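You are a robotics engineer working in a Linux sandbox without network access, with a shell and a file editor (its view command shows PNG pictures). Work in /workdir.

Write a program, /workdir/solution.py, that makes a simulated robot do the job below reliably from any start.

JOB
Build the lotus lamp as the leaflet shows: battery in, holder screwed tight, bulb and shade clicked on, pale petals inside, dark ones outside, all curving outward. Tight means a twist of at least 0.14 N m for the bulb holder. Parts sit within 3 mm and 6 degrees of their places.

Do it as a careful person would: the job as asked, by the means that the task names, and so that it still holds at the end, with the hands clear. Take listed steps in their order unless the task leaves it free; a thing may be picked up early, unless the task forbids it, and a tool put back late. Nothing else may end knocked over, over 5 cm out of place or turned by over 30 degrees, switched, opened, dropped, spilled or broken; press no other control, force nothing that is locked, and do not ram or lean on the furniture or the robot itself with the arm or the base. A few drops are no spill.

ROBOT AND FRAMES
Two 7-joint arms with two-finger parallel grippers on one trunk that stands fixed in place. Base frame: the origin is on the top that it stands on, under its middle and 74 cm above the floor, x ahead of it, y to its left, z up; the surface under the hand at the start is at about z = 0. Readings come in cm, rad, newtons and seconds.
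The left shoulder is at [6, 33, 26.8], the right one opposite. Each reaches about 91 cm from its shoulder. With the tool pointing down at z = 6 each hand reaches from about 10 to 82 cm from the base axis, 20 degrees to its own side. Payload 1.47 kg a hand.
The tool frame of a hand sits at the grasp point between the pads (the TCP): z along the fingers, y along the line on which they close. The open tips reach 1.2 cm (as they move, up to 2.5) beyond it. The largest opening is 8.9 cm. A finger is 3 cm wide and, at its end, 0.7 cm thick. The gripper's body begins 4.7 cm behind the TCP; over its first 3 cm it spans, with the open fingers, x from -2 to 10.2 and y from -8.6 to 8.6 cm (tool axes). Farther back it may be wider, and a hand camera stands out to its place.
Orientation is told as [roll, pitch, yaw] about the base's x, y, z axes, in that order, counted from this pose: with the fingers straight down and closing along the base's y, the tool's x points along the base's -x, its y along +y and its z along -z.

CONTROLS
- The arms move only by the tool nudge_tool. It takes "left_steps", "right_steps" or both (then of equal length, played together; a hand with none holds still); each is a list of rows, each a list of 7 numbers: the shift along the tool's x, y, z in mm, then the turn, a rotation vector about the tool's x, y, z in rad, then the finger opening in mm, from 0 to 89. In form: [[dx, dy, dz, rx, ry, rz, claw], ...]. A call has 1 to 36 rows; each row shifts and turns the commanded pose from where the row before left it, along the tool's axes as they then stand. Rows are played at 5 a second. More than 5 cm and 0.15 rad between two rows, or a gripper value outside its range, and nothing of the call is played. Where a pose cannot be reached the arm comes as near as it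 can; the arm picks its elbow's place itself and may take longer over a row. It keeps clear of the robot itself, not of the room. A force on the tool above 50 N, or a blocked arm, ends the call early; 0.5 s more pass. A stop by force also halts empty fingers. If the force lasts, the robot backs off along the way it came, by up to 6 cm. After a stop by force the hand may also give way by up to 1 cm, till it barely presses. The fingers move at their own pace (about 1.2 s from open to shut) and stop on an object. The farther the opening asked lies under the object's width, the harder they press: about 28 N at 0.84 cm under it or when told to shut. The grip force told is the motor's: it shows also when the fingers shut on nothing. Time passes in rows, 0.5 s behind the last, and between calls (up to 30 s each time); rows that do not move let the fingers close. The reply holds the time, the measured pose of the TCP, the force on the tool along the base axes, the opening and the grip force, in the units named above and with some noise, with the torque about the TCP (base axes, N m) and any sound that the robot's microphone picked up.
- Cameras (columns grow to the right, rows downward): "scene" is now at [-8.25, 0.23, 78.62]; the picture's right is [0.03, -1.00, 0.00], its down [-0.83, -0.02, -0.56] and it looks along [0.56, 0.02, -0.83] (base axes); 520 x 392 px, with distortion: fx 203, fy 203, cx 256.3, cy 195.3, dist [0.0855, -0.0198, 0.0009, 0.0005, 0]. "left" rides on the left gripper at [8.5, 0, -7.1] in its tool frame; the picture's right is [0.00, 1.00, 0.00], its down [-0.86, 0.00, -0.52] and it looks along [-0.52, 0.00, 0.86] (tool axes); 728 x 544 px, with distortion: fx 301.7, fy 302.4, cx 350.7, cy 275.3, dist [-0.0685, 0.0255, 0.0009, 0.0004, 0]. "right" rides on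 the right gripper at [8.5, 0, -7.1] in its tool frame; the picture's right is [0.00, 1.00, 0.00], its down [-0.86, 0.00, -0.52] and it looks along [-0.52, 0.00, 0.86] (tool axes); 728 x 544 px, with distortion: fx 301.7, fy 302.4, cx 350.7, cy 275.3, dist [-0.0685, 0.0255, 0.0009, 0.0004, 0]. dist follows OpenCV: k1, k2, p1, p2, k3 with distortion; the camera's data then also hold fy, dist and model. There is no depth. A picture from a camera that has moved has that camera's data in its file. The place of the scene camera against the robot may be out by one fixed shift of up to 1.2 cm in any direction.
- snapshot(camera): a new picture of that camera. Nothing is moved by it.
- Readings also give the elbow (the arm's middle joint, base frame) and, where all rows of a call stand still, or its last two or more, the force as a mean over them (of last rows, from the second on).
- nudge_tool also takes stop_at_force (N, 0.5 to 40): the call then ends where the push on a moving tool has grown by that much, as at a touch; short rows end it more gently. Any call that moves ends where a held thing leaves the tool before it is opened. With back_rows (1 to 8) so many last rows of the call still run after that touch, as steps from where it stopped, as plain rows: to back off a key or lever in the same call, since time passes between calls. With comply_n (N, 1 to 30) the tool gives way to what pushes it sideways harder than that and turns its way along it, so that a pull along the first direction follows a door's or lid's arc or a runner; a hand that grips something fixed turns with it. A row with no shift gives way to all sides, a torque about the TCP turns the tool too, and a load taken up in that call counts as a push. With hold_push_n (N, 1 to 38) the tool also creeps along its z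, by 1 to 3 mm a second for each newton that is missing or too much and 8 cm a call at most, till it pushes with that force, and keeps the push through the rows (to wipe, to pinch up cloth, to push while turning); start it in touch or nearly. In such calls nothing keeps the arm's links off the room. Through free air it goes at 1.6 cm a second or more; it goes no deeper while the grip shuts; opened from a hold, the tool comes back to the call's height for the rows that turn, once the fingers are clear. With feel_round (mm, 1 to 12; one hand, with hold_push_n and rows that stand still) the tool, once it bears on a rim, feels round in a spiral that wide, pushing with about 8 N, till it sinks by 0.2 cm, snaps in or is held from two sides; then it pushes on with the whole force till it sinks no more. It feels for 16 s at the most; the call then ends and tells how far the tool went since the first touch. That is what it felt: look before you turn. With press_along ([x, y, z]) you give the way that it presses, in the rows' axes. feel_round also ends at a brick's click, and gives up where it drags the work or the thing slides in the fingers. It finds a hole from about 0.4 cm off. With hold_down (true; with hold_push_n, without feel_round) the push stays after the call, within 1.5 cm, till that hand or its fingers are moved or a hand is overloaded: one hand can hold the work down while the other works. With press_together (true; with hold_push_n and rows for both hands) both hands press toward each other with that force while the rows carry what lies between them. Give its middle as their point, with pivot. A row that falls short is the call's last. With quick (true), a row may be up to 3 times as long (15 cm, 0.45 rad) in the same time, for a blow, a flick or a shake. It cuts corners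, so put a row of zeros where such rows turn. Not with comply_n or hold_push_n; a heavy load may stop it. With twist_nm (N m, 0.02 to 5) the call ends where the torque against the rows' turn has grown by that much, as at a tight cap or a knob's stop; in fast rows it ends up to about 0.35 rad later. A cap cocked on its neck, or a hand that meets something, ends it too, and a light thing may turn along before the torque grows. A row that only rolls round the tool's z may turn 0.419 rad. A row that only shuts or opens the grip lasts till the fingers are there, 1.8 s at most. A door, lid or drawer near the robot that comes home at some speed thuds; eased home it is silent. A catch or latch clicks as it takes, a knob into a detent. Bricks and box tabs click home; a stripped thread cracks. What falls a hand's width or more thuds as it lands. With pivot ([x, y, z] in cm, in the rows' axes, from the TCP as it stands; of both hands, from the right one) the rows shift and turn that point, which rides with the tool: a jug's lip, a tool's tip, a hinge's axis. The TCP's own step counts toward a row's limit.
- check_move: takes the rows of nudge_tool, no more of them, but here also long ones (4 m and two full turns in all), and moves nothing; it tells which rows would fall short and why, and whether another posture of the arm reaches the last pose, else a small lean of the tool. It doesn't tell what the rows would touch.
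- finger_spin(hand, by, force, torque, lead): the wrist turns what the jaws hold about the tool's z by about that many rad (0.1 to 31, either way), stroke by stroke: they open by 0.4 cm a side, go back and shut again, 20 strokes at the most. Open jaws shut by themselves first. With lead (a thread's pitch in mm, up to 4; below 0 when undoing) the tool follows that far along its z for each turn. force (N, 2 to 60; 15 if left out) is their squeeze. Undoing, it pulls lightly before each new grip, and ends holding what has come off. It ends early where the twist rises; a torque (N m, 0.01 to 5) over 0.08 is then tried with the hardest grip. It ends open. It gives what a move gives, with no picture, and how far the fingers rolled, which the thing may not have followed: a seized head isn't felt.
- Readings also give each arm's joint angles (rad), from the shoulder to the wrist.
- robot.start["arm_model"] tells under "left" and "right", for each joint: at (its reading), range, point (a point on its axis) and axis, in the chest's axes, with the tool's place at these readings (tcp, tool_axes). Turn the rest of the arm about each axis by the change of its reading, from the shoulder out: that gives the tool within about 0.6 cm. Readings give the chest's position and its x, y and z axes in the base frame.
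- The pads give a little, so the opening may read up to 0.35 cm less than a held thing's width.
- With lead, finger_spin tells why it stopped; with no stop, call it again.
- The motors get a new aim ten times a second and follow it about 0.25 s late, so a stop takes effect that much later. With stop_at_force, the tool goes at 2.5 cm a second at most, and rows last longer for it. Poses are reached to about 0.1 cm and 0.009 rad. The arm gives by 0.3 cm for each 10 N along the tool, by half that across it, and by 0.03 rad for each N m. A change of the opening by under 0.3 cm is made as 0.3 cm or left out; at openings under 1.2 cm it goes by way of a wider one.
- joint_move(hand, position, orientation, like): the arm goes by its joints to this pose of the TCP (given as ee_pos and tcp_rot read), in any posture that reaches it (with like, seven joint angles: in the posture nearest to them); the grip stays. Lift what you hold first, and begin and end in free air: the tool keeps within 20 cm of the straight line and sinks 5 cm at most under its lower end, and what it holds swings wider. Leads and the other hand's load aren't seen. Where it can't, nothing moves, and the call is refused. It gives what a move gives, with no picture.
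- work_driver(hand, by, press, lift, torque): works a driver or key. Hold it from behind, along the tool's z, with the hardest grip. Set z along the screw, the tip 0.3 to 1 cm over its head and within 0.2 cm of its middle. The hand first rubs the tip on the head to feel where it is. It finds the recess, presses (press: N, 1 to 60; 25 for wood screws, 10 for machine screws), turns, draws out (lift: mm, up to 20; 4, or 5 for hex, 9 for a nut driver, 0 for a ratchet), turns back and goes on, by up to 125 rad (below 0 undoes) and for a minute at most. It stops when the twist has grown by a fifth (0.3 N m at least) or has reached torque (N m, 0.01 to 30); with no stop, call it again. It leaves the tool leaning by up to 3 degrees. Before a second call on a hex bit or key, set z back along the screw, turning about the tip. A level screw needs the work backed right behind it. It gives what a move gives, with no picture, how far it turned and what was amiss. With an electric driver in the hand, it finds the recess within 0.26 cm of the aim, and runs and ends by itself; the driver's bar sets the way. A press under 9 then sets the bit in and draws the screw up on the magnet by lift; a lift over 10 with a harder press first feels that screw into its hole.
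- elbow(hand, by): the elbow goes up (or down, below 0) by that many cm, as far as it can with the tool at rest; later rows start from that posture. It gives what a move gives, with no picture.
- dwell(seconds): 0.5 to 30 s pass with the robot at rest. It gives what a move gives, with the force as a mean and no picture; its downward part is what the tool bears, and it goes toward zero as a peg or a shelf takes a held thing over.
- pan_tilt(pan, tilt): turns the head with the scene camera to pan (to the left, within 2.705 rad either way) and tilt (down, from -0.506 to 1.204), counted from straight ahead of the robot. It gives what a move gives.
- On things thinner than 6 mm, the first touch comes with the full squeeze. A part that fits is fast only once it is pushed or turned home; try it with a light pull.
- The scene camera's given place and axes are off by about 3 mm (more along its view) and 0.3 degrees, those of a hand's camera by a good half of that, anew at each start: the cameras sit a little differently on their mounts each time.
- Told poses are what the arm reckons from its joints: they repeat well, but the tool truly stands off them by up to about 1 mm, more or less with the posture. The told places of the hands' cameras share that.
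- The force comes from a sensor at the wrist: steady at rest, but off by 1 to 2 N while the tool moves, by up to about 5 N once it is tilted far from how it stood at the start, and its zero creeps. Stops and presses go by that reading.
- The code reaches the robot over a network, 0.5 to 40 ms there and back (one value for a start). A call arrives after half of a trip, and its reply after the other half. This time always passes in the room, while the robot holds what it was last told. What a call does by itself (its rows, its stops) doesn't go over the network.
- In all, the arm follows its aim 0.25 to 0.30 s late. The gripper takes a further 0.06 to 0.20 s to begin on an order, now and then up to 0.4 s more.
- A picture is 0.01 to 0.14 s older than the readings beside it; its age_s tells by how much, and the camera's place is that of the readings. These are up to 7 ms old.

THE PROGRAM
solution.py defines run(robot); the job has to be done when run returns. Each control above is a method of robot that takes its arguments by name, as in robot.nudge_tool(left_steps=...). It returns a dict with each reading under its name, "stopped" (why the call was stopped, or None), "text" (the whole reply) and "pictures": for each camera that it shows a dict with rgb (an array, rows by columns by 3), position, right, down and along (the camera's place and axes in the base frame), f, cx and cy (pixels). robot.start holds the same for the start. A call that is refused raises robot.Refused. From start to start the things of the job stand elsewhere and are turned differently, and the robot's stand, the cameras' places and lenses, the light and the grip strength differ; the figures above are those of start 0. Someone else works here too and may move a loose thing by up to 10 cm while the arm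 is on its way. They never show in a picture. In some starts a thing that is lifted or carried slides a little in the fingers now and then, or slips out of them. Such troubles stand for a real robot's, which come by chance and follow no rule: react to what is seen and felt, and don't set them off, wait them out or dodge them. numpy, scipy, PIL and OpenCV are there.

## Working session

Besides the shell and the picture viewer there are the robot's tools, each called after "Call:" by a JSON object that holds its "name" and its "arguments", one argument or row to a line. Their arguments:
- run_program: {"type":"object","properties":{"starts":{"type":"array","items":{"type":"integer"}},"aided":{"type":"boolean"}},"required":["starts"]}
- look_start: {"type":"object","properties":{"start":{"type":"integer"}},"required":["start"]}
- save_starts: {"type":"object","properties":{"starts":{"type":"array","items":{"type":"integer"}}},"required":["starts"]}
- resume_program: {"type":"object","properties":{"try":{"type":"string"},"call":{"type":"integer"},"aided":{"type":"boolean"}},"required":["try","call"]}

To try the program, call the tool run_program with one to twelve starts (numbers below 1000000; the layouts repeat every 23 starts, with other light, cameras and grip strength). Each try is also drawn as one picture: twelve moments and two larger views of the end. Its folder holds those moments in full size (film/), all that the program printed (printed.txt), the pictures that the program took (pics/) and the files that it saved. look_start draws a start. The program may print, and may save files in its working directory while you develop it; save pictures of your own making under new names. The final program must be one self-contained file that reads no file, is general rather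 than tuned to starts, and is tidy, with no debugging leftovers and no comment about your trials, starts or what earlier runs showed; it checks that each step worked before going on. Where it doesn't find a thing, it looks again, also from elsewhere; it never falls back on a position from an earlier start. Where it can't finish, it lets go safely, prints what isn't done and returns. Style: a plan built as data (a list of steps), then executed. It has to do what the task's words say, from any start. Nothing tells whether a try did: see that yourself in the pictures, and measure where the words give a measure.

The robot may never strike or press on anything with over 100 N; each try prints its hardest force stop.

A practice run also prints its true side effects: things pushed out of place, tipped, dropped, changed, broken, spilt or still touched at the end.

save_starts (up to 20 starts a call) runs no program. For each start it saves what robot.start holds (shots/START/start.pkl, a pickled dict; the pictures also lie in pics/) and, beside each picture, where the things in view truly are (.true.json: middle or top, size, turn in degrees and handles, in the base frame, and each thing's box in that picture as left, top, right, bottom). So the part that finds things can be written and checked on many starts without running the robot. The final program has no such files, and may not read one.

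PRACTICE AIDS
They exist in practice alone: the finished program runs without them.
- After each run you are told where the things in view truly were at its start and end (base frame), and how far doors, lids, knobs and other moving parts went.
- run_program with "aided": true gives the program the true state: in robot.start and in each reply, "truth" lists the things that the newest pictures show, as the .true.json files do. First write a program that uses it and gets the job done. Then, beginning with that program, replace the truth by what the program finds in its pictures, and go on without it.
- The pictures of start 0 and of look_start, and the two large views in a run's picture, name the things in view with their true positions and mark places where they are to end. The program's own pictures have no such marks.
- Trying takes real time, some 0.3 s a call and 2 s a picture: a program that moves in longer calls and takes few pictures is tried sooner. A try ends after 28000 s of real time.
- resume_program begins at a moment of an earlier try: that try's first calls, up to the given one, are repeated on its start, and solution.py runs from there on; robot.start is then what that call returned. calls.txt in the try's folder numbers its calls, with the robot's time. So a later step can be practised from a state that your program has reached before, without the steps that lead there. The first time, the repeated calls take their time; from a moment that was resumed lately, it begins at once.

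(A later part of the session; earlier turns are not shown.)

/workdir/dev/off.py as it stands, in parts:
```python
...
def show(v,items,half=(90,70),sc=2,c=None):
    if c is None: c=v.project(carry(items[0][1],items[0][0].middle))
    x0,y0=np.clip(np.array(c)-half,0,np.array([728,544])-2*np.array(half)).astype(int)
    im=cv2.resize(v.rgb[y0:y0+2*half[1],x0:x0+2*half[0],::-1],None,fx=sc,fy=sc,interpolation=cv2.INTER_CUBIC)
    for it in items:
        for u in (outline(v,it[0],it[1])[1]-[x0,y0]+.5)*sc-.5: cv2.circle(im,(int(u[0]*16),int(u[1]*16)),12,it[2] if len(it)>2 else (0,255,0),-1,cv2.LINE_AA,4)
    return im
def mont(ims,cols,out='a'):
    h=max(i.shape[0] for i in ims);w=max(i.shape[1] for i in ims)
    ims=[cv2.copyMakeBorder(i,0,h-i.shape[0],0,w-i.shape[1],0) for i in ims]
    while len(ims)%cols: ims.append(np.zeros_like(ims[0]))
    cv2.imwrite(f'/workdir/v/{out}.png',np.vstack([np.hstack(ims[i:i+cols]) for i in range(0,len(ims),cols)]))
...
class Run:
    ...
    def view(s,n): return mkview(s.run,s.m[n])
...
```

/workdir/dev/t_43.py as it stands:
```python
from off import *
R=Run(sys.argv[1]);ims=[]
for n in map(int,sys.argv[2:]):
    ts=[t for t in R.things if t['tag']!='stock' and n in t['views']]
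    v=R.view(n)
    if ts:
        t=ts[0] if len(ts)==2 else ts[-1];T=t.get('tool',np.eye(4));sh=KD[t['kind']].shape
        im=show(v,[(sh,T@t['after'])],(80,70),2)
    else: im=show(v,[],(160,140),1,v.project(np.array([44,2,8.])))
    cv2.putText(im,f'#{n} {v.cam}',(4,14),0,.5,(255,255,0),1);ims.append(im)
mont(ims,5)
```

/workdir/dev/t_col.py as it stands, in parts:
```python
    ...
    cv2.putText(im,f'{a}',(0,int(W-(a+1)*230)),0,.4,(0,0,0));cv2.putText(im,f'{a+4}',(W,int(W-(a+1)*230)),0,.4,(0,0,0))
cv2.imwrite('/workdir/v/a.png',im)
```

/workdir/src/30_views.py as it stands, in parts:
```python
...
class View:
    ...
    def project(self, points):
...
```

Call:
{"name": "run_program", "arguments": {
  "starts": [460,461,464,467,468,472,473,476,477,478,481,482],
  "aided": true
}}

```text
start 460: the program ran to its end; ended at 1430 s after 931 calls; force stops 0; side effects: none; picture: runs/046_start460/film.png
truly, at the start (base frame, cm): battery pack middle [35.7, -37.6, 2.6], turned -76.0 degrees; pale lamp petal middle [56.4, -41.6, 1.2], turned 150.0 degrees; pale lamp petal middle [35.7, -19.8, 2.3], turned 24.0 degrees; pale lamp petal middle [48.1, -40.0, 1.3], turned 19.0 degrees; pale lamp petal middle [61.4, 6.6, 1.4], turned -147.0 degrees; pale lamp petal middle [60.9, -4.6, 1.4], turned -157.0 degrees; pale lamp petal middle [61.7, -19.1, 1.4], turned -15.0 degrees; pale lamp petal middle [51.2, -14.3, 2.2], turned -178.0 degrees; pale lamp petal middle [39.1, -25.9, 1.4], turned 10.0 degrees; dark lamp petal middle [51.2, 7.5, 2.8], turned 165.0 degrees; dark lamp petal middle [49.1, 22.7, 3.1], turned 54.0 degrees; dark lamp petal middle [52.4, 30.2, 3.2], turned 177.0 degrees; dark lamp petal middle [38.1, 20.0, 2.6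], turned -15.0 degrees; dark lamp petal middle [41.9, 25.0, 7.1], turned 90.0 degrees; dark lamp petal middle [37.6, 41.6, 1.0], turned 47.0 degrees; dark lamp petal middle [32.1, 31.2, 1.8], turned 13.0 degrees
truly, at the end (base frame, cm): pale lamp petal middle [48.2, -7.2, 8.6], turned -135.0 degrees; pale lamp petal middle [38.2, -3.0, 8.6], turned 90.0 degrees; pale lamp petal middle [39.9, -7.2, 8.6], turned 135.0 degrees; pale lamp petal middle [44.1, -8.9, 8.6], turned 180.0 degrees; pale lamp petal middle [44.1, 2.9, 8.6], turned 0.0 degrees; pale lamp petal middle [39.9, 1.2, 8.6], turned 45.0 degrees; pale lamp petal middle [49.9, -3.0, 8.6], turned -90.0 degrees; pale lamp petal middle [48.2, 1.1, 8.6], turned -45.0 degrees; dark lamp petal middle [53.0, 0.6, 9.1], turned -68.0 degrees; dark lamp petal middle [47.8, 5.9, 9.1], turned -23.0 degrees; dark lamp petal middle [35.2, -6.7, 9.1], turned 112.0 degrees; dark lamp petal middle [40.4, 5.9, 9.1], turned 22.0 degrees; dark lamp petal middle [35.2, 0.7, 9.1], turned 67.0 degrees; dark lamp petal middle [52.9, -6.7, 9.1], turned -113.0 degrees; dark lamp petal middle [47.7, -11.9, 9.1], turned -158.0 degrees; dark lamp petal middle [40.4, -11.9, 9.1], turned 157.0 degrees
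20 steps 1 troubles  The lamp is built. RES end cpu114 mem243

start 461: the program ran to its end; ended at 1551 s after 1026 calls; force stops 0; side effects: none; picture: runs/046_start461/film.png
truly, at the start (base frame, cm): battery pack middle [48.2, -42.4, 1.5], turned -3.0 degrees; pale lamp petal middle [52.4, -10.4, 1.4], turned -139.0 degrees; pale lamp petal middle [38.4, -10.8, 1.4], turned -141.0 degrees; pale lamp petal middle [47.5, -22.2, 1.4], turned -10.0 degrees; pale lamp petal middle [61.9, -5.7, 1.4], turned -151.0 degrees; pale lamp petal middle [27.1, -25.3, 1.0], turned -14.0 degrees; pale lamp petal middle [58.5, -31.7, 1.4], turned -117.0 degrees; pale lamp petal middle [47.5, -30.4, 1.4], turned 87.0 degrees; pale lamp petal middle [62.8, -20.0, 1.4], turned 166.0 degrees; dark lamp petal middle [42.2, 45.5, 1.0], turned -27.0 degrees; dark lamp petal middle [50.1, 30.0, 7.1], turned 90.0 degrees; dark lamp petal middle [32.0, 44.6, 1.1], turned -19.0 degrees; dark lamp petal middle [48.7, 41.7, 1.7], turned 87.0 degrees; dark lamp petal middle [31.0, 32.5, 1.6], turned -23.0 degrees; dark lamp petal middle [39.7, 26.1, 2.3], turned 164.0 degrees; dark lamp petal middle [31.4, 20.1, 3.4], turned 60.0 degrees
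truly, at the end (base frame, cm): pale lamp petal middle [44.1, 7.9, 8.6], turned 0.0 degrees; pale lamp petal middle [50.0, 2.0, 8.6], turned -90.0 degrees; pale lamp petal middle [44.1, -3.9, 8.6], turned -180.0 degrees; pale lamp petal middle [38.2, 2.0, 8.6], turned 90.0 degrees; pale lamp petal middle [48.2, -2.1, 8.6], turned -135.0 degrees; pale lamp petal middle [39.9, -2.1, 8.6], turned 135.0 degrees; pale lamp petal middle [39.9, 6.2, 8.6], turned 45.0 degrees; pale lamp petal middle [48.3, 6.2, 8.6], turned -45.0 degrees; dark lamp petal middle [35.2, 5.7, 9.1], turned 68.0 degrees; dark lamp petal middle [35.2, -1.7, 9.1], turned 113.0 degrees; dark lamp petal middle [40.4, -6.8, 9.1], turned 158.0 degrees; dark lamp petal middle [47.8, 10.9, 9.1], turned -22.0 degrees; dark lamp petal middle [47.8, -6.8, 9.1], turned -157.0 degrees; dark lamp petal middle [53.0, -1.6, 9.1], turned -112.0 degrees; dark lamp petal middle [53.0, 5.7, 9.1], turned -67.0 degrees; dark lamp petal middle [40.4, 10.9, 9.1], turned 23.0 degrees
20 steps 1 troubles  The lamp is built. RES end cpu119 mem239

start 464: the program ran to its end; ended at 1402 s after 971 calls; force stops 0; side effects: none; picture: runs/046_start464/film.png
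truly, at the start (base frame, cm): battery pack middle [37.4, -34.1, 2.6], turned -101.0 degrees; pale lamp petal middle [54.6, -15.4, 1.9], turned -119.0 degrees; pale lamp petal middle [48.4, -12.5, 1.5], turned 179.0 degrees; pale lamp petal middle [30.8, -32.5, 1.4], turned 177.0 degrees; pale lamp petal middle [59.7, 12.2, 1.4], turned 59.0 degrees; pale lamp petal middle [46.7, -38.4, 1.0], turned 173.0 degrees; pale lamp petal middle [34.7, -11.3, 1.4], turned 161.0 degrees; pale lamp petal middle [60.5, -14.7, 1.4], turned -157.0 degrees; pale lamp petal middle [42.5, -15.2, 2.3], turned 60.0 degrees; dark lamp petal middle [55.5, 21.8, 3.0], turned 102.0 degrees; dark lamp petal middle [51.4, 26.6, 3.5], turned -158.0 degrees; dark lamp petal middle [32.4, 44.5, 1.1], turned -75.0 degrees; dark lamp petal middle [37.8, 14.7, 1.6], turned 141.0 degrees; dark lamp petal middle [62.7, 44.4, 1.1], turned -12.0 degrees; dark lamp petal middle [41.9, 38.0, 7.1], turned 90.0 degrees; dark lamp petal middle [46.4, 42.4, 1.6], turned 84.0 degrees
truly, at the end (base frame, cm): pale lamp petal middle [39.8, -2.2, 8.6], turned 135.0 degrees; pale lamp petal middle [48.1, -2.2, 8.6], turned -135.0 degrees; pale lamp petal middle [44.0, -3.9, 8.6], turned 180.0 degrees; pale lamp petal middle [38.1, 1.9, 8.6], turned 90.0 degrees; pale lamp petal middle [48.1, 6.1, 8.6], turned -45.0 degrees; pale lamp petal middle [49.8, 1.9, 8.6], turned -90.0 degrees; pale lamp petal middle [39.8, 6.1, 8.6], turned 45.0 degrees; pale lamp petal middle [44.0, 7.8, 8.6], turned 0.0 degrees; dark lamp petal middle [35.1, -1.7, 9.1], turned 112.0 degrees; dark lamp petal middle [40.3, 10.8, 9.1], turned 22.0 degrees; dark lamp petal middle [52.9, -1.7, 9.1], turned -113.0 degrees; dark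 lamp petal middle [52.8, 5.6, 9.1], turned -68.0 degrees; dark lamp petal middle [40.3, -6.9, 9.1], turned 157.0 degrees; dark lamp petal middle [47.6, -6.9, 9.1], turned -158.0 degrees; dark lamp petal middle [35.1, 5.6, 9.1], turned 67.0 degrees; dark lamp petal middle [47.6, 10.8, 9.1], turned -23.0 degrees
20 steps 1 troubles  The lamp is built. RES end cpu98 mem247

start 467: the program ran to its end; ended at 1359 s after 921 calls; force stops 0; side effects: none; picture: runs/046_start467/film.png
truly, at the start (base frame, cm): battery pack middle [57.1, -27.5, 2.6], turned -154.0 degrees; pale lamp petal middle [61.9, -5.6, 1.4], turned 21.0 degrees; pale lamp petal middle [42.4, -35.9, 1.9], turned -52.0 degrees; pale lamp petal middle [62.8, -33.7, 1.4], turned -5.0 degrees; pale lamp petal middle [48.7, -24.9, 2.1], turned 30.0 degrees; pale lamp petal middle [35.9, -43.8, 1.3], turned 69.0 degrees; pale lamp petal middle [27.4, -33.5, 1.0], turned -168.0 degrees; pale lamp petal middle [38.0, -29.2, 2.2], turned -23.0 degrees; pale lamp petal middle [49.7, -16.0, 1.4], turned 86.0 degrees; dark lamp petal middle [48.3, 16.6, 3.3], turned 40.0 degrees; dark lamp petal middle [50.1, 25.0, 7.1], turned 90.0 degrees; dark lamp petal middle [60.3, 39.5, 1.2], turned -53.0 degrees; dark lamp petal middle [41.9, 17.0, 7.1], turned 90.0 degrees; dark lamp petal middle [44.6, 26.0, 3.4], turned -128.0 degrees; dark lamp petal middle [40.7, 32.8, 2.5], turned 166.0 degrees; dark lamp petal middle [33.7, 17.0, 7.1], turned 90.0 degrees
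truly, at the end (base frame, cm): pale lamp petal middle [44.1, 2.9, 8.6], turned 0.0 degrees; pale lamp petal middle [48.1, -7.2, 8.6], turned -135.0 degrees; pale lamp petal middle [44.0, -8.9, 8.6], turned 180.0 degrees; pale lamp petal middle [39.9, 1.2, 8.6], turned 45.0 degrees; pale lamp petal middle [48.2, 1.1, 8.6], turned -45.0 degrees; pale lamp petal middle [39.9, -7.2, 8.6], turned 135.0 degrees; pale lamp petal middle [38.1, -3.0, 8.6], turned 90.0 degrees; pale lamp petal middle [49.9, -3.0, 8.6], turned -90.0 degrees; dark lamp petal middle [52.9, 0.7, 9.1], turned -68.0 degrees; dark lamp petal middle [47.7, 5.9, 9.1], turned -23.0 degrees; dark lamp petal middle [35.2, 0.7, 9.1], turned 67.0 degrees; dark lamp petal middle [40.4, 5.9, 9.1], turned 22.0 degrees; dark lamp petal middle [52.9, -6.7, 9.1], turned -113.0 degrees; dark lamp petal middle [40.4, -11.9, 9.1], turned 157.0 degrees; dark lamp petal middle [35.1, -6.7, 9.1], turned 112.0 degrees; dark lamp petal middle [47.7, -11.9, 9.1], turned -158.0 degrees
20 steps 1 troubles  The lamp is built. RES end cpu105 mem243

start 468: the program ran to its end; ended at 1509 s after 1021 calls; force stops 0; side effects: none; picture: runs/046_start468/film.png
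truly, at the start (base frame, cm): battery pack middle [48.0, -21.4, 2.6], turned -84.0 degrees; pale lamp petal middle [47.0, -26.9, 2.2], turned -135.0 degrees; pale lamp petal middle [47.6, -40.1, 0.7], turned 87.0 degrees; pale lamp petal middle [62.3, -14.2, 1.4], turned -18.0 degrees; pale lamp petal middle [36.1, -36.5, 1.2], turned 25.0 degrees; pale lamp petal middle [62.1, 2.1, 1.3], turned 30.0 degrees; pale lamp petal middle [50.6, -13.0, 1.4], turned -93.0 degrees; pale lamp petal middle [57.7, -6.9, 1.4], turned 88.0 degrees; pale lamp petal middle [30.1, -29.2, 1.8], turned 37.0 degrees; dark lamp petal middle [37.8, 17.4, 2.3], turned 66.0 degrees; dark lamp petal middle [46.4, 23.5, 3.2], turned 102.0 degrees; dark lamp petal middle [47.4, 44.7, 1.0], turned 18.0 degrees; dark lamp petal middle [53.5, 38.7, 3.2], turned 67.0 degrees; dark lamp petal middle [40.8, 23.6, 3.0], turned -175.0 degrees; dark lamp petal middle [33.8, 41.6, 1.6], turned 50.0 degrees; dark lamp petal middle [25.2, 34.9, 1.0], turned 133.0 degrees
truly, at the end (base frame, cm): pale lamp petal middle [44.0, -3.9, 8.6], turned 180.0 degrees; pale lamp petal middle [48.2, -2.1, 8.6], turned -135.0 degrees; pale lamp petal middle [38.2, 2.0, 8.6], turned 90.0 degrees; pale lamp petal middle [39.9, 6.2, 8.6], turned 45.0 degrees; pale lamp petal middle [39.9, -2.1, 8.6], turned 135.0 degrees; pale lamp petal middle [44.1, 7.9, 8.6], turned 0.0 degrees; pale lamp petal middle [49.9, 2.0, 8.6], turned -90.0 degrees; pale lamp petal middle [48.2, 6.2, 8.6], turned -45.0 degrees; dark lamp petal middle [47.7, 10.9, 9.1], turned -23.0 degrees; dark lamp petal middle [52.9, 5.7, 9.1], turned -68.0 degrees; dark lamp petal middle [40.4, -6.9, 9.1], turned 157.0 degrees; dark lamp petal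 middle [40.4, 10.9, 9.1], turned 22.0 degrees; dark lamp petal middle [35.2, 5.7, 9.1], turned 67.0 degrees; dark lamp petal middle [35.1, -1.6, 9.1], turned 112.0 degrees; dark lamp petal middle [47.7, -6.9, 9.1], turned -158.0 degrees; dark lamp petal middle [52.9, -1.7, 9.1], turned -113.0 degrees
20 steps 2 troubles  The lamp is built. RES end cpu130 mem243

start 472: the program ran to its end; ended at 1354 s after 938 calls; force stops 0; side effects: none; picture: runs/046_start472/film.png
truly, at the start (base frame, cm): battery pack middle [40.7, -32.9, 2.6], turned -43.0 degrees; pale lamp petal middle [39.8, -11.9, 1.5], turned 57.0 degrees; pale lamp petal middle [41.3, -23.1, 2.1], turned 148.0 degrees; pale lamp petal middle [47.8, -36.5, 1.2], turned -20.0 degrees; pale lamp petal middle [51.1, -10.6, 1.4], turned -95.0 degrees; pale lamp petal middle [59.1, -3.3, 1.4], turned 115.0 degrees; pale lamp petal middle [27.5, -28.6, 1.2], turned -123.0 degrees; pale lamp petal middle [30.3, -24.5, 1.6], turned 92.0 degrees; pale lamp petal middle [55.3, -40.0, 0.9], turned -88.0 degrees; dark lamp petal middle [59.3, 12.3, 1.5], turned 106.0 degrees; dark lamp petal middle [52.4, 12.1, 2.3], turned -175.0 degrees; dark lamp petal middle [60.0, 46.6, 1.0], turned -34.0 degrees; dark lamp petal middle [54.1, 26.3, 2.7], turned -151.0 degrees; dark lamp petal middle [41.9, 30.0, 7.1], turned 90.0 degrees; dark lamp petal middle [41.1, 36.7, 2.5], turned 132.0 degrees; dark lamp petal middle [38.0, 19.8, 2.6], turned -45.0 degrees
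truly, at the end (base frame, cm): pale lamp petal middle [49.9, 1.9, 8.6], turned -91.0 degrees; pale lamp petal middle [44.0, -3.9, 8.6], turned 179.0 degrees; pale lamp petal middle [48.2, -2.2, 8.6], turned -136.0 degrees; pale lamp petal middle [44.1, 7.9, 8.6], turned -1.0 degrees; pale lamp petal middle [38.2, 2.1, 8.6], turned 89.0 degrees; pale lamp petal middle [48.3, 6.1, 8.6], turned -46.0 degrees; pale lamp petal middle [40.0, 6.2, 8.6], turned 44.0 degrees; pale lamp petal middle [39.9, -2.1, 8.6], turned 134.0 degrees; dark lamp petal middle [40.5, 10.9, 9.1], turned 22.0 degrees; dark lamp petal middle [47.9, 10.8, 9.1], turned -23.0 degrees; dark lamp petal middle [52.9, -1.8, 9.1], turned -113.0 degrees; dark lamp petal middle [35.1, -1.5, 9.1], turned 112.0 degrees; dark lamp petal middle [47.6, -6.9, 9.1], turned -158.0 degrees; dark lamp petal middle [35.2, 5.8, 9.1], turned 67.0 degrees; dark lamp petal middle [53.0, 5.5, 9.1], turned -68.0 degrees; dark lamp petal middle [40.2, -6.8, 9.1], turned 157.0 degrees
20 steps 2 troubles  The lamp is built. RES end cpu110 mem240

start 473: the program ran to its end; ended at 1459 s after 985 calls; force stops 0; side effects: none; picture: runs/046_start473/film.png
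truly, at the start (base frame, cm): battery pack middle [58.1, 4.4, 2.6], turned -29.0 degrees; pale lamp petal middle [59.9, -9.9, 1.4], turned -44.0 degrees; pale lamp petal middle [55.2, -25.7, 2.3], turned -101.0 degrees; pale lamp petal middle [30.4, -36.6, 1.2], turned 25.0 degrees; pale lamp petal middle [29.0, -21.1, 1.4], turned 105.0 degrees; pale lamp petal middle [39.8, -12.4, 1.4], turned 22.0 degrees; pale lamp petal middle [54.8, -16.5, 2.3], turned 25.0 degrees; pale lamp petal middle [36.4, -34.5, 1.4], turned -157.0 degrees; pale lamp petal middle [27.4, -28.8, 1.1], turned -96.0 degrees; dark lamp petal middle [50.7, 13.2, 3.6], turned 149.0 degrees; dark lamp petal middle [50.0, 30.0, 7.1], turned 90.0 degrees; dark lamp petal middle [35.8, 27.9, 3.2], turned -142.0 degrees; dark lamp petal middle [40.9, 22.4, 3.1], turned 132.0 degrees; dark lamp petal middle [62.9, 9.1, 1.5], turned 160.0 degrees; dark lamp petal middle [47.5, 34.5, 2.4], turned 161.0 degrees; dark lamp petal middle [33.6, 22.0, 7.1], turned 90.0 degrees
truly, at the end (base frame, cm): pale lamp petal middle [44.0, 7.9, 8.6], turned 0.0 degrees; pale lamp petal middle [38.1, 2.1, 8.6], turned 90.0 degrees; pale lamp petal middle [39.8, -2.1, 8.6], turned 135.0 degrees; pale lamp petal middle [48.2, -2.1, 8.6], turned -135.0 degrees; pale lamp petal middle [49.9, 2.0, 8.6], turned -90.0 degrees; pale lamp petal middle [44.0, -3.8, 8.6], turned 180.0 degrees; pale lamp petal middle [48.2, 6.2, 8.6], turned -45.0 degrees; pale lamp petal middle [39.9, 6.3, 8.6], turned 45.0 degrees; dark lamp petal middle [52.9, 5.7, 9.1], turned -68.0 degrees; dark lamp petal middle [47.6, -6.8, 9.1], turned -158.0 degrees; dark lamp petal middle [35.1, -1.6, 9.1], turned 112.0 degrees; dark lamp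 petal middle [52.8, -1.7, 9.1], turned -113.0 degrees; dark lamp petal middle [47.7, 10.9, 9.1], turned -23.0 degrees; dark lamp petal middle [40.3, -6.8, 9.1], turned 157.0 degrees; dark lamp petal middle [40.4, 11.0, 9.1], turned 22.0 degrees; dark lamp petal middle [35.1, 5.8, 9.1], turned 67.0 degrees
20 steps 4 troubles  The lamp is built. RES end cpu133 mem243

start 476: the program ran to its end; ended at 1418 s after 988 calls; force stops 0; side effects: none; picture: runs/046_start476/film.png
truly, at the start (base frame, cm): battery pack middle [61.9, -20.4, 2.6], turned -20.0 degrees; pale lamp petal middle [62.4, -12.0, 1.4], turned -163.0 degrees; pale lamp petal middle [46.6, -13.2, 1.4], turned -163.0 degrees; pale lamp petal middle [35.2, -38.1, 1.1], turned -132.0 degrees; pale lamp petal middle [41.3, -14.9, 1.7], turned 140.0 degrees; pale lamp petal middle [28.2, -29.9, 1.1], turned -79.0 degrees; pale lamp petal middle [60.2, -36.6, 1.2], turned 171.0 degrees; pale lamp petal middle [32.4, -14.1, 1.4], turned -174.0 degrees; pale lamp petal middle [54.2, -24.0, 2.3], turned -30.0 degrees; dark lamp petal middle [60.9, 45.3, 1.0], turned 13.0 degrees; dark lamp petal middle [45.6, 39.5, 3.2], turned -101.0 degrees; dark lamp petal middle [55.0, 44.3, 1.4], turned -94.0 degrees; dark lamp petal middle [53.8, 14.6, 1.6], turned 129.0 degrees; dark lamp petal middle [35.8, 24.5, 3.1], turned -144.0 degrees; dark lamp petal middle [32.6, 44.0, 1.2], turned -89.0 degrees; dark lamp petal middle [59.1, 34.2, 1.6], turned -9.0 degrees
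truly, at the end (base frame, cm): pale lamp petal middle [49.9, 1.9, 8.6], turned -91.0 degrees; pale lamp petal middle [48.1, -2.2, 8.6], turned -136.0 degrees; pale lamp petal middle [43.9, -3.9, 8.6], turned 179.0 degrees; pale lamp petal middle [39.8, -2.1, 8.6], turned 134.0 degrees; pale lamp petal middle [38.1, 2.1, 8.6], turned 89.0 degrees; pale lamp petal middle [48.2, 6.1, 8.6], turned -46.0 degrees; pale lamp petal middle [39.9, 6.2, 8.6], turned 44.0 degrees; pale lamp petal middle [44.1, 7.9, 8.6], turned -1.0 degrees; dark lamp petal middle [47.6, -6.9, 9.1], turned -158.0 degrees; dark lamp petal middle [52.8, -1.8, 9.1], turned -113.0 degrees; dark lamp petal middle [35.1, -1.5, 9.1], turned 112.0 degrees; dark lamp petal middle [52.9, 5.5, 9.1], turned -68.0 degrees; dark lamp petal middle [40.5, 10.9, 9.1], turned 22.0 degrees; dark lamp petal middle [40.2, -6.8, 9.1], turned 157.0 degrees; dark lamp petal middle [35.2, 5.8, 9.1], turned 67.0 degrees; dark lamp petal middle [47.8, 10.8, 9.1], turned -23.0 degrees
20 steps 2 troubles  The lamp is built. RES end cpu117 mem244

start 477: the program ran to its end; ended at 1666 s after 1141 calls; force stops 0; side effects: none; picture: runs/046_start477/film.png
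truly, at the start (base frame, cm): battery pack middle [42.0, -11.0, 2.6], turned 103.0 degrees; pale lamp petal middle [46.6, -40.3, 0.9], turned 121.0 degrees; pale lamp petal middle [36.0, -12.3, 1.4], turned 59.0 degrees; pale lamp petal middle [62.3, -34.9, 1.4], turned -167.0 degrees; pale lamp petal middle [56.1, -7.3, 1.4], turned -69.0 degrees; pale lamp petal middle [49.1, -12.1, 1.4], turned -2.0 degrees; pale lamp petal middle [63.8, -20.8, 1.1], turned -167.0 degrees; pale lamp petal middle [35.8, -31.8, 1.4], turned 111.0 degrees; pale lamp petal middle [43.1, -22.6, 2.2], turned -62.0 degrees; dark lamp petal middle [49.9, 18.5, 2.5], turned -76.0 degrees; dark lamp petal middle [55.0, 10.3, 1.6], turned 37.0 degrees; dark lamp petal middle [59.4, 13.9, 2.1], turned 174.0 degrees; dark lamp petal middle [57.4, 48.2, 1.0], turned 5.0 degrees; dark lamp petal middle [50.8, 44.0, 1.2], turned -15.0 degrees; dark lamp petal middle [35.1, 39.7, 2.2], turned 176.0 degrees; dark lamp petal middle [38.1, 19.3, 2.4], turned -41.0 degrees
truly, at the end (base frame, cm): pale lamp petal middle [39.9, -2.2, 8.6], turned 135.0 degrees; pale lamp petal middle [38.2, 2.0, 8.6], turned 90.0 degrees; pale lamp petal middle [39.9, 6.2, 8.6], turned 45.0 degrees; pale lamp petal middle [44.1, 7.9, 8.6], turned 0.0 degrees; pale lamp petal middle [49.9, 2.0, 8.6], turned -90.0 degrees; pale lamp petal middle [44.0, -3.9, 8.6], turned 180.0 degrees; pale lamp petal middle [48.2, 6.2, 8.6], turned -45.0 degrees; pale lamp petal middle [48.2, -2.2, 8.6], turned -135.0 degrees; dark lamp petal middle [52.9, 5.6, 9.1], turned -68.0 degrees; dark lamp petal middle [55.0, 10.2, 1.6], turned 37.0 degrees; dark lamp petal middle [35.1, -1.6, 9.1], turned 112.0 degrees; dark lamp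 petal middle [47.7, -6.9, 9.1], turned -158.0 degrees; dark lamp petal middle [35.2, 5.7, 9.1], turned 67.0 degrees; dark lamp petal middle [47.7, 10.9, 9.1], turned -23.0 degrees; dark lamp petal middle [40.4, 10.9, 9.1], turned 22.0 degrees; dark lamp petal middle [40.3, -6.9, 9.1], turned 157.0 degrees
20 steps 9 troubles  gave up early RES end cpu146 mem255

start 478: the program ran to its end; ended at 1418 s after 975 calls; force stops 0; side effects: none; picture: runs/046_start478/film.png
truly, at the start (base frame, cm): battery pack middle [57.6, 4.5, 2.6], turned -6.0 degrees; pale lamp petal middle [39.0, -12.3, 1.5], turned 115.0 degrees; pale lamp petal middle [41.7, -28.8, 2.2], turned 162.0 degrees; pale lamp petal middle [49.7, -29.7, 2.2], turned 148.0 degrees; pale lamp petal middle [60.1, -7.3, 1.4], turned -174.0 degrees; pale lamp petal middle [39.5, -20.4, 1.5], turned 2.0 degrees; pale lamp petal middle [41.4, -38.3, 1.4], turned 77.0 degrees; pale lamp petal middle [33.4, -23.9, 2.0], turned 115.0 degrees; pale lamp petal middle [33.4, -36.7, 2.0], turned 103.0 degrees; dark lamp petal middle [45.2, 17.0, 1.6], turned 148.0 degrees; dark lamp petal middle [58.8, 27.8, 1.8], turned 3.0 degrees; dark lamp petal middle [43.3, 33.8, 3.1], turned -158.0 degrees; dark lamp petal middle [55.1, 11.3, 2.5], turned 133.0 degrees; dark lamp petal middle [31.0, 24.0, 1.6], turned 176.0 degrees; dark lamp petal middle [29.2, 36.1, 1.6], turned 153.0 degrees; dark lamp petal middle [38.5, 25.0, 2.4], turned 7.0 degrees
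truly, at the end (base frame, cm): pale lamp petal middle [48.2, 6.1, 8.6], turned -45.0 degrees; pale lamp petal middle [38.1, 2.0, 8.6], turned 90.0 degrees; pale lamp petal middle [39.9, 6.2, 8.6], turned 45.0 degrees; pale lamp petal middle [49.9, 2.0, 8.6], turned -90.0 degrees; pale lamp petal middle [44.0, -3.9, 8.6], turned 180.0 degrees; pale lamp petal middle [48.1, -2.2, 8.6], turned -135.0 degrees; pale lamp petal middle [44.0, 7.9, 8.6], turned 0.0 degrees; pale lamp petal middle [39.8, -2.1, 8.6], turned 135.0 degrees; dark lamp petal middle [52.9, 5.7, 9.1], turned -68.0 degrees; dark lamp petal middle [35.1, -1.6, 9.1], turned 112.0 degrees; dark lamp petal middle [47.6, -6.9, 9.1], turned -158.0 degrees; dark lamp petal middle [40.4, 10.9, 9.1], turned 22.0 degrees; dark lamp petal middle [52.9, -1.7, 9.1], turned -113.0 degrees; dark lamp petal middle [47.7, 10.9, 9.1], turned -23.0 degrees; dark lamp petal middle [40.3, -6.8, 9.1], turned 157.0 degrees; dark lamp petal middle [35.2, 5.7, 9.1], turned 67.0 degrees
20 steps 4 troubles  The lamp is built. RES end cpu121 mem243

start 481: the program ran to its end; ended at 1673 s after 1177 calls; force stops 0; side effects: lotus outer2 on the floor; picture: runs/046_start481/film.png
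truly, at the start (base frame, cm): battery pack middle [45.1, -11.4, 2.6], turned 66.0 degrees; pale lamp petal middle [61.1, -21.6, 1.2], turned 69.0 degrees; pale lamp petal middle [62.9, -4.4, 1.0], turned 90.0 degrees; pale lamp petal middle [58.7, -12.0, 1.4], turned 164.0 degrees; pale lamp petal middle [32.6, -2.3, 1.4], turned -177.0 degrees; pale lamp petal middle [35.1, -29.9, 1.4], turned -108.0 degrees; pale lamp petal middle [43.3, -21.0, 2.1], turned -143.0 degrees; pale lamp petal middle [33.0, -23.0, 1.4], turned 118.0 degrees; pale lamp petal middle [58.5, -35.4, 1.4], turned 169.0 degrees; dark lamp petal middle [44.7, 14.1, 2.3], turned -120.0 degrees; dark lamp petal middle [31.3, 24.6, 1.6], turned 166.0 degrees; dark lamp petal middle [62.6, 5.5, 1.6], turned -93.0 degrees; dark lamp petal middle [59.1, 46.7, 1.0], turned 34.0 degrees; dark lamp petal middle [56.5, 9.0, 2.3], turned 176.0 degrees; dark lamp petal middle [49.7, 43.4, 1.4], turned -19.0 degrees; dark lamp petal middle [52.7, 25.8, 3.1], turned -149.0 degrees
truly, at the end (base frame, cm): pale lamp petal middle [48.2, 6.1, 8.6], turned -45.0 degrees; pale lamp petal middle [44.1, 7.9, 8.6], turned 0.0 degrees; pale lamp petal middle [38.2, 2.0, 8.6], turned 90.0 degrees; pale lamp petal middle [49.9, 2.0, 8.6], turned -90.0 degrees; pale lamp petal middle [39.9, 6.2, 8.6], turned 45.0 degrees; pale lamp petal middle [48.2, -2.2, 8.6], turned -135.0 degrees; pale lamp petal middle [44.0, -3.9, 8.6], turned 180.0 degrees; pale lamp petal middle [39.9, -2.2, 8.6], turned 135.0 degrees; dark lamp petal middle [52.9, 5.7, 9.1], turned -68.0 degrees; dark lamp petal middle [40.4, -6.9, 9.1], turned 157.0 degrees; dark lamp petal middle [47.7, 10.9, 9.1], turned -23.0 degrees; dark lamp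 petal middle [40.4, 10.9, 9.1], turned 22.0 degrees; dark lamp petal middle [47.7, -6.9, 9.1], turned -158.0 degrees; dark lamp petal middle [35.2, -1.7, 9.1], turned 112.0 degrees; dark lamp petal middle [35.2, 5.6, 9.1], turned 67.0 degrees; bulb holder middle [44.0, 2.0, 6.0], turned -42.0 degrees
20 steps 14 troubles  gave up early RES end cpu174 mem276

start 482: the program ran to its end; ended at 617 s after 350 calls; force stops 0; side effects: none; picture: runs/046_start482/film.png
truly, at the start (base frame, cm): battery pack middle [58.4, -4.6, 2.6], turned -24.0 degrees; pale lamp petal middle [36.4, -37.2, 1.4], turned -77.0 degrees; pale lamp petal middle [41.7, -13.0, 2.1], turned 19.0 degrees; pale lamp petal middle [58.6, -19.3, 1.4], turned -44.0 degrees; pale lamp petal middle [59.1, -37.3, 1.4], turned -118.0 degrees; pale lamp petal middle [42.3, -21.9, 1.4], turned 83.0 degrees; pale lamp petal middle [47.1, -11.6, 1.4], turned -127.0 degrees; pale lamp petal middle [43.9, -29.4, 1.9], turned 115.0 degrees; pale lamp petal middle [30.2, -25.6, 1.6], turned 65.0 degrees; dark lamp petal middle [64.9, 24.3, 1.0], turned -75.0 degrees; dark lamp petal middle [46.5, 27.4, 2.5], turned -173.0 degrees; dark lamp petal middle [57.9, 8.0, 1.7], turned -177.0 degrees; dark lamp petal middle [50.4, 17.4, 2.2], turned -175.0 degrees; dark lamp petal middle [50.5, 42.1, 2.1], turned 54.0 degrees; dark lamp petal middle [47.3, 45.9, 0.7], turned -84.0 degrees; dark lamp petal middle [59.8, 0.8, 1.5], turned 124.0 degrees
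truly, at the end (base frame, cm): pale lamp petal middle [36.4, -37.2, 1.4], turned -77.0 degrees; pale lamp petal middle [41.7, -13.0, 2.1], turned 19.0 degrees; pale lamp petal middle [58.6, -19.3, 1.4], turned -44.0 degrees; pale lamp petal middle [59.1, -37.3, 1.4], turned -118.0 degrees; pale lamp petal middle [42.3, -21.9, 1.4], turned 83.0 degrees; pale lamp petal middle [47.1, -11.6, 1.4], turned -127.0 degrees; pale lamp petal middle [43.9, -29.4, 1.9], turned 114.0 degrees; pale lamp petal middle [30.2, -25.6, 1.6], turned 64.0 degrees; dark lamp petal middle [65.0, 24.3, 0.9], turned -75.0 degrees; dark lamp petal middle [46.5, 27.4, 2.5], turned -174.0 degrees; dark lamp petal middle [57.9, 8.0, 1.7], turned -177.0 degrees; dark lamp petal middle [50.4, 17.4, 2.2], turned -175.0 degrees; dark lamp petal middle [50.6, 42.2, 2.1], turned 54.0 degrees; dark lamp petal middle [47.3, 45.9, 0.7], turned -84.0 degrees; dark lamp petal middle [59.8, 0.8, 1.5], turned 124.0 degrees; dark lamp petal middle [38.0, 24.9, 2.5], turned -104.0 degrees
3 steps 6 troubles  gave up early RES end cpu153 mem277
```

```bash
cd /workdir; for r in 477 481 482; do echo == $r; grep -E "====|!!!!|RES drag|put_down|RES pick|RES stock" runs/046_start$r/log.txt | cut -c5-120 | grep -B2 -A1 -E '!!!!|drag|put_down' | grep -v '^--'; done
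```

```text
== 477
==== pale petal in socket 2 t684.2 n428 cpu68
pick right pale petal [ 35.67 -31.72   1.56] w1.6/3.0 at[-0.    2.01  0.44] tilt0.30 m1.90 endFalse
!!!! Misfit the pale petal does not go in 
==== pale petal in socket 4 t781.0 n488 cpu73
pick right pale petal [ 46.51 -40.23   1.07] w1.7/3.1 at[0.24 1.67 0.1 ] tilt0.00 m1.88 endFalse
==== pale petal in socket 8 t897.3 n576 cpu77
drag pale petal [ 43.11 -22.52   2.2 ] n576
stock [ 44.36 -22.52] [0, 0, 0, 0, 1, 8] cpu81 mem244
dragged True
pick right pale petal [ 44.89 -22.39   2.26] w1.6/2.4 at[ 0.   -1.38 -0.47] tilt0.25 m1.20 endFalse
==== dark petal in socket 1 t979.8 n631 cpu83
pick right dark petal [49.87 18.51  2.5 ] w1.8/3.2 at[-0.89 -1.55  0.69] tilt0.00 m0.98 endFalse
!!!! Trouble the dark petal has slipped out of the right hand 
stock [43.29 17.41] [0, 0, 0, 0, 0, 9] cpu87 mem244
==== dark petal in socket 2 t1244.3 n810 cpu96
pick left dark petal [35.04 39.74  2.24] w2.0/3.4 at[ 0.43 -1.77  1.08] tilt0.00 m0.91 endFalse
put_down {'across': True}
stock [ 59.88 -12.  ] [0, 0, 0, 0, 0, 5] cpu100 mem244
==== dark petal in socket 6 t1393.6 n916 cpu105
pick left dark petal [35.25 38.49  2.02] w5.4/6.8 at[-0.19  1.82  9.1 ] tilt0.00 m1.17 endFalse
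!!!! Changed the dark petal is not where it was 
stock [35.25 38.49] [0, 0, 0, 0, 0, 2] cpu107 mem244
pick left dark petal [31.63 30.56  1.66] w1.6/3.0 at[ 0.   -1.99  0.6 ] tilt0.03 m1.97 endFalse
==== dark petal in socket 8 t1465.5 n965 cpu108
drag dark petal [54.99 10.3   1.94] n965
dragged False
!!!! Missing no dark petal can be grasped 
stock [42.94  2.03] [0, 0, 0, 0, 0, 1] cpu115 mem253
drag dark petal [54.99 10.17  1.84] n999
dragged False
!!!! Missing no dark petal can be grasped 
stock [42.94  2.03] [0, 0, 0, 0, 0, 1] cpu123 mem255
drag dark petal [54.96 10.18  1.93] n1033
dragged False
!!!! Missing no dark petal can be grasped 
stock [42.94  2.03] [0, 0, 0, 0, 0, 1] cpu130 mem255
drag dark petal [54.96 10.18  1.84] n1070
dragged False
!!!! Missing no dark petal can be grasped 
stock [42.94  2.03] [0, 0, 0, 0, 0, 1] cpu136 mem255
drag dark petal [55.01 10.18  1.88] n1104
dragged False
!!!! Missing no dark petal can be grasped 
stock [42.94  2.03] [0, 0, 0, 0, 0, 1] cpu143 mem255
drag dark petal [54.99 10.13  1.81] n1138
dragged False
!!!! Missing no dark petal can be grasped 
== 481
==== bulb clicked on t260.8 n138 cpu36
pick left dark petal [36.08 38.22  1.72] w1.6/3.0 at[-0.   -2.11  0.74] tilt0.01 m1.83 endFalse
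put_down {'across': False}
stock [34.03 49.96] [0, 0, 1, 1, 8, 8] cpu42 mem245
==== shade clicked on t375.5 n219 cpu43
pick left shade [49.12 19.74  3.16] w4.5/5.9 at[-1.19 -0.01  5.04] tilt0.30 m1.32 endFalse
!!!! Changed the shade seems to have moved 
stock [49.12 19.74] [0, 0, 0, 1, 8, 8] cpu61 mem245
pick left shade [49.1  19.74  3.19] w4.5/5.9 at[-1.19  0.01  5.06] tilt0.30 m1.32 endFalse
!!!! Trouble the shade in the right hand is not to be made out 
!!!! Trouble the shade in the right hand is not to be made out 
!!!! Trouble the shade in the right hand is not to be made out 
put_down {}
stock [ 48.01 -12.06] [0, 0, 0, 1, 8, 8] cpu92 mem245
==== pale petal in socket 8 t929.2 n591 cpu112
pick right pale petal [ 43.11 -21.07   2.01] w4.4/5.8 at[-0.32  2.22  4.24] tilt0.00 m0.34 endFalse
!!!! Trouble the pale petal has slipped out of the right hand 
stock [ 43.64 -22.37] [0, 0, 0, 0, 1, 8] cpu115 mem245
==== dark petal in socket 1 t1006.6 n649 cpu117
pick right dark petal [44.62 14.11  2.37] w2.0/3.4 at[ 0.65 -1.76  0.77] tilt0.00 m1.64 endFalse
!!!! Trouble the dark petal has slipped out of the right hand 
stock [38.75 17.04] [0, 0, 0, 0, 0, 8] cpu122 mem245
==== dark petal in socket 7 t1199.5 n789 cpu129
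pick left dark petal [49.7  43.56  1.32] w1.6/2.4 at[ 0.   -1.37  0.67] tilt0.02 m1.24 endFalse
!!!! Changed the dark petal was missed 
stock [49.64 43.85] [0, 0, 0, 0, 0, 5] cpu131 mem245
==== dark petal in socket 2 t1271.5 n843 cpu132
pick right dark petal [62.72  5.56  1.47] w5.3/6.7 at[-0.   -0.25  5.26] tilt0.02 m0.97 endFalse
!!!! Changed the dark petal is not where it was 
stock [62.72  5.56] [0, 0, 0, 0, 0, 3] cpu134 mem245
pick left dark petal [59.15 46.73  1.11] w1.6/3.0 at[-0.   -2.03  0.99] tilt0.05 m1.98 endFalse
put_down {'across': True}
stock [ 59.96 -12.06] [0, 0, 0, 0, 0, 3] cpu138 mem245
pick left dark petal [31.13 24.56  1.62] w5.3/6.7 at[ 0.   -0.13  5.24] tilt0.03 m1.01 endFalse
==== dark petal in socket 8 t1479.7 n998 cpu142
!!!! Missing no dark petal is to be seen 
stock [42.97  1.94] [0, 0, 0, 0, 0, 0] cpu147 mem273
!!!! Missing no dark petal is to be seen 
stock [42.97  1.94] [0, 0, 0, 0, 0, 0] cpu154 mem276
!!!! Missing no dark petal is to be seen 
stock [42.97  1.94] [0, 0, 0, 0, 0, 0] cpu161 mem276
!!!! Missing no dark petal is to be seen 
stock [42.97  1.94] [0, 0, 0, 0, 0, 0] cpu168 mem276
!!!! Missing no dark petal is to be seen 
stock [42.97  1.94] [0, 0, 0, 0, 0, 0] cpu174 mem276
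!!!! Missing no dark petal is to be seen 
== 482
==== bulb clicked on t295.9 n148 cpu46
pick left bulb [33.91 37.43  1.86] w1.6/3.0 at[-1.73  0.07  0.13] tilt0.00 m2.02 endFalse
!!!! Changed the bulb does not click 
stock [43.94  1.97] [0, 0, 0, 1, 8, 8] cpu54 mem244
!!!! Missing no bulb is to be seen 
stock [42.94  2.  ] [0, 0, 0, 1, 8, 8] cpu83 mem259
!!!! Missing no bulb is to be seen 
stock [42.94  2.  ] [0, 0, 0, 1, 8, 8] cpu104 mem277
!!!! Missing no bulb is to be seen 
stock [42.94  2.  ] [0, 0, 0, 1, 8, 8] cpu131 mem277
!!!! Missing no bulb is to be seen 
stock [42.94  2.  ] [0, 0, 0, 1, 8, 8] cpu152 mem277
!!!! Missing no bulb is to be seen 
```

```bash
cd /workdir; grep -v -E "best_of|snap " runs/046_start482/log.txt | awk '/==== bulb/{p=1} p{print} /!!!! Changed/{exit}' | sed -E 's/ q\[[^]]*\]//; s/the commanded pose now lies.*//; s/stopped in row ([0-9]+) .right hand.: the force on the tool changed by as much as was asked;/STOP\1/' | cut -c1-170 | tail -n +18
```

```text
RES hand_over
#160 t316.5 joint L [43.99, 21.4, 22.6] [0.0, 0.506, 1.571] F[0.2, -0.9, 0.9] w1.55 g17.8 T-0.01  
RES   hand_over.make_out 1v s0.78 foot[-0.25  0.01  0.13] r[-0. -2. -0.] 
#162 t319.2 joint R [43.98, 10.83, 26.43] [-1.002, -0.416, 2.897] F[-0.2, 0.4, 1.4] w6.77 g0.1 T-0.03  
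#163 t320.6 nudge R [43.98, 10.82, 26.43] [-1.002, -0.416, 2.897] F[0.0, 0.3, 1.5] w3.55 g0.1 T0.01  
RES   measure.make_out 1v s0.78 foot[0. 0. 0.] r[-0. -0. -0.] 
RES   measure.make_out 1v s0.79 foot[0.2  0.06 0.14] r[-0.  3. -2.] 
RES   measure.make_out 2v s0.75 foot[ 0.06  0.   -0.04] r[-0.  0. -0.] 
RES   measure.make_out 2v s0.75 foot[ 0.06 -0.   -0.04] r[0. 1. 0.] 
RES   measure.make_out 2v s0.76 foot[-0.14 -0.05 -0.18] r[ 0. -3.  1.] 
#165 t321.5 nudge R [43.98, 13.16, 25.23] [-1.002, -0.416, 2.897] F[0.2, 0.2, 1.1] w3.55 g0.0 T0.03  
#166 t324.3 nudge R [43.89, 16.88, 23.09] [-1.002, -0.416, 2.897] F[0.2, 0.1, 1.0] w3.55 g0.1 T0.03 {'stop_at_force': 4} 
RES   feel short0.00 F[0.2 0.1 1. ]
#167 t325.5 nudge R [43.9, 16.84, 23.05] [-0.997, -0.416, 2.894] F[0.2, 0.2, 1.3] w1.92 g18.1 T0.05  
RES   squeeze True w1.92/2.00 g18.1
#168 t326.7 nudge L [43.97, 21.42, 22.55] [0.0, 0.504, 1.571] F[0.3, -0.8, 0.8] w3.07 g0.1 T-0.02  
#169 t327.4 nudge L [43.95, 22.88, 25.22] [-0.002, 0.504, 1.571] F[0.2, -0.9, 1.1] w3.07 g0.0 T-0.01  
#170 t329.0 nudge L [43.94, 25.29, 29.5] [-0.005, 0.506, 1.571] F[0.3, -0.6, 0.8] w8.84 g0.2 T-0.01  
RES   measure.make_out 1v s0.78 foot[-0.04  0.03 -0.02] r[-0. -2. -0.] 
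RES   measure.make_out 1v s0.51 foot[-0.11 -0.02  0.02] r[ 1. -1. -0.] 
RES   measure.make_out 2v s0.58 foot[-0.09 -0.02 -0.05] r[ 1. -2.  0.] 
RES   measure.make_out 2v s0.59 foot[-0.05 -0.05 -0.04] r[ 1. -0.  0.] 
RES   measure.make_out 2v s0.58 foot[ 0.02 -0.01 -0.07] r[ 0. -1. -0.] 
#173 t330.8 nudge L [40.01, 38.02, 27.99] [0.002, 0.005, 1.203] F[0.4, -0.6, 0.8] w8.84 g0.1 T0.0  
RES show ()
#174 t333.4 joint R [43.9, -10.02, 24.38] [0.018, 0.025, 2.89] F[-0.6, 0.7, 0.3] w1.92 g17.7 T-0.01  
#176 t336.4 joint L [43.96, 2.78, 22.12] [-0.016, 1.471, 1.557] F[0.4, -1.2, 0.9] w8.88 g0.1 T-0.04  
RES   measure.make_out 1v s0.63 foot[0.   0.04 0.12] r[-1.  1. -0.] 
RES   measure.make_out 1v s0.00 foot[-0. -0.  0.] r[-0. -0.  0.] 
RES   measure.make_out 2v s0.58 foot[-0.11  0.04  0.39] r[-1.  4.  0.] 
RES   measure.make_out 2v s0.60 foot[-0.12  0.01  0.3 ] r[-0.  3.  0.] 
RES   measure.make_out 2v s0.58 foot[-0.11  0.04  0.39] r[-1.  4.  0.] 
RES bring n177
#178 t339.4 joint L [40.0, 38.07, 28.03] [0.0, 0.003, 1.204] F[0.2, -0.7, 0.8] w8.88 g0.0 T0.01  
#179 t341.0 nudge R [44.24, 1.89, 14.64] [-0.004, -0.04, 2.909] F[-0.9, 0.2, 0.6] w1.92 g18.1 T0.0  
RES   look_ahead.steady 1v s0.67 foot[ 0.   -0.01 -0.01] r[ 0.  0. -0.] 
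RES   look_ahead.steady 1v s0.68 foot[ 0.02 -0.01 -0.02] r[ 0.  0. -0.] 
RES base moved [-0.   -0.01  0.  ] [ 0. -0.  0.] 
#181 t342.1 nudge R [44.28, 1.83, 13.88] [0.005, -0.045, 2.909] F[-0.4, 0.5, 0.2] w1.92 g18.2 T0.0  
RES   look_ahead.steady 1v s0.65 foot[ 0.01 -0.    0.  ] r[ 0. -0. -0.] 
RES   look_ahead.steady 1v s0.65 foot[ 0.02 -0.01 -0.02] r[ 0. -0. -0.] 
RES base moved [ 0.   -0.03  0.  ] [ 0. -0.  0.] 
#183 t343.2 nudge R [44.27, 1.82, 13.57] [0.005, -0.045, 2.909] F[-0.9, 0.4, 1.0] w1.92 g17.6 T0.0  
#184 t343.9 nudge R [44.32, 1.83, 13.21] [0.005, -0.045, 2.909] F[-0.6, 0.6, 0.6] w1.92 g18.4 T0.0  
#185 t345.8 nudge R [44.31, 1.83, 12.46] [0.005, -0.045, 2.909] F[-0.8, 0.5, 1.1] w1.92 g17.7 T0.01 {'stop_at_force': 4} STOP7 
RES   feel short0.91 F[-0.8  0.5  1.1]
#186 t347.0 nudge R [44.32, 1.84, 12.46] [0.005, -0.045, 2.909] F[-1.0, 0.3, 1.6] w1.92 g18.0 T0.0 {'stop_at_force': 4} STOP3 
RES   feel short0.91 F[-1.   0.3  1.6]
#187 t348.0 nudge R [44.26, 1.85, 12.46] [0.005, -0.042, 2.91] F[0.3, 0.5, 2.8] w1.92 g17.7 T0.0  
#188 t349.0 nudge R [44.27, 1.86, 12.46] [0.005, -0.044, 2.909] F[-1.7, -0.9, 7.4] w1.92 g18.6 T0.01  
RES   bear [0.02 0.02 0.91] F[-1.7 -0.9  7.4]
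RES feel_round
#189 t365.8 nudge R [43.75, 1.54, 11.68] [0.004, -0.042, 2.901] F[0.5, -1.7, 8.7] w1.89 g17.9 T0.01 {'hold_push_n': 8, 'feel_round': 4, 'press_along': [0.0439858040409051
RES   lowered [ 0.14 -0.56 -0.22] F[ 0.5 -1.7  8.7] w1.89
#190 t367.4 nudge R [43.72, 1.54, 11.67] [0.005, -0.042, 2.901] F[-0.4, 0.8, 0.7] w3.07 g0.1 T0.0  
#191 t368.9 nudge R [43.84, 1.53, 16.26] [0.004, -0.04, 2.901] F[-0.6, 0.6, 0.6] w3.07 g0.1 T0.01  
#192 t370.3 nudge R [43.81, 1.51, 20.33] [0.005, -0.044, 2.901] F[-0.6, 0.4, 0.8] w8.84 g0.1 T-0.01  
RES base moved [0.04 0.03 0.  ] [ 0. -0. -0.] 
#194 t371.5 nudge R [43.94, 1.95, 16.15] [0.002, -0.009, 2.901] F[-0.6, 0.5, 0.9] w8.84 g0.1 T-0.01  
#195 t373.5 nudge R [43.94, 1.94, 16.18] [0.0, -0.002, 2.899] F[-0.8, 0.7, 0.9] w0.0 g14.8 T0.0  
#196 t377.1 nudge R [43.89, 1.95, 13.34] [0.002, -0.002, 2.899] F[-0.6, 0.8, 1.4] w0.0 g14.8 T0.01 {'stop_at_force': 4} 
RES   feel short0.00 F[-0.6  0.8  1.4]
RES   bear [-0.03  0.01 -0.01] F[-0.6  0.8  1.4]
#197 t378.7 nudge R [43.9, 1.93, 15.12] [0.0, -0.002, 2.899] F[-0.7, 0.5, 0.9] w0.0 g14.8 T-0.01  
#198 t379.4 nudge R [43.85, 1.96, 17.9] [0.0, -0.002, 2.901] F[-0.7, 0.7, 0.8] w0.0 g15.6 T-0.01  
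#199 t381.0 nudge R [43.87, 1.96, 17.92] [0.0, -0.002, 2.901] F[-0.5, 0.7, 0.8] w4.0 g0.0 T0.0  
RES   touch height-0.81 snaps0
RES take_back (np.float64(-0.8053189276897861), 'does not click')
bulb clicked on: the bulb does not click
RES !!!! Changed the bulb does not click 
```

```bash
cd /workdir; grep -E "^#189 " runs/046_start482/log.txt | cut -c200-600; cd dev; python3 t_43.py 046_start482 171 172 175 177 180 182 193; cp ../v/a.png ../v/b.png; python3 - <<'E'
from off import *
R=Run('046_start482');ims=[]
for n in [193]+[k for k in R.m if 200<k<212]:
    v=R.view(n);im=show(v,[],(80,70),2,v.project(np.array([44,2,7.])));cv2.putText(im,f'#{n} {v.cam}',(4,14),0,.5,(255,255,0),1);ims.append(im)
a=cv2.imread('/workdir/v/b.png');mont(ims,5);b=cv2.imread('/workdir/v/a.png');cv2.imwrite('/workdir/v/a.png',np.vstack([a,b]))
E
```

```text
04398580404090518, -0.004995139967659041, 0.9990196682846532]} the right tool went since the first touch: [-0.53, -0.33, -0.76]
```

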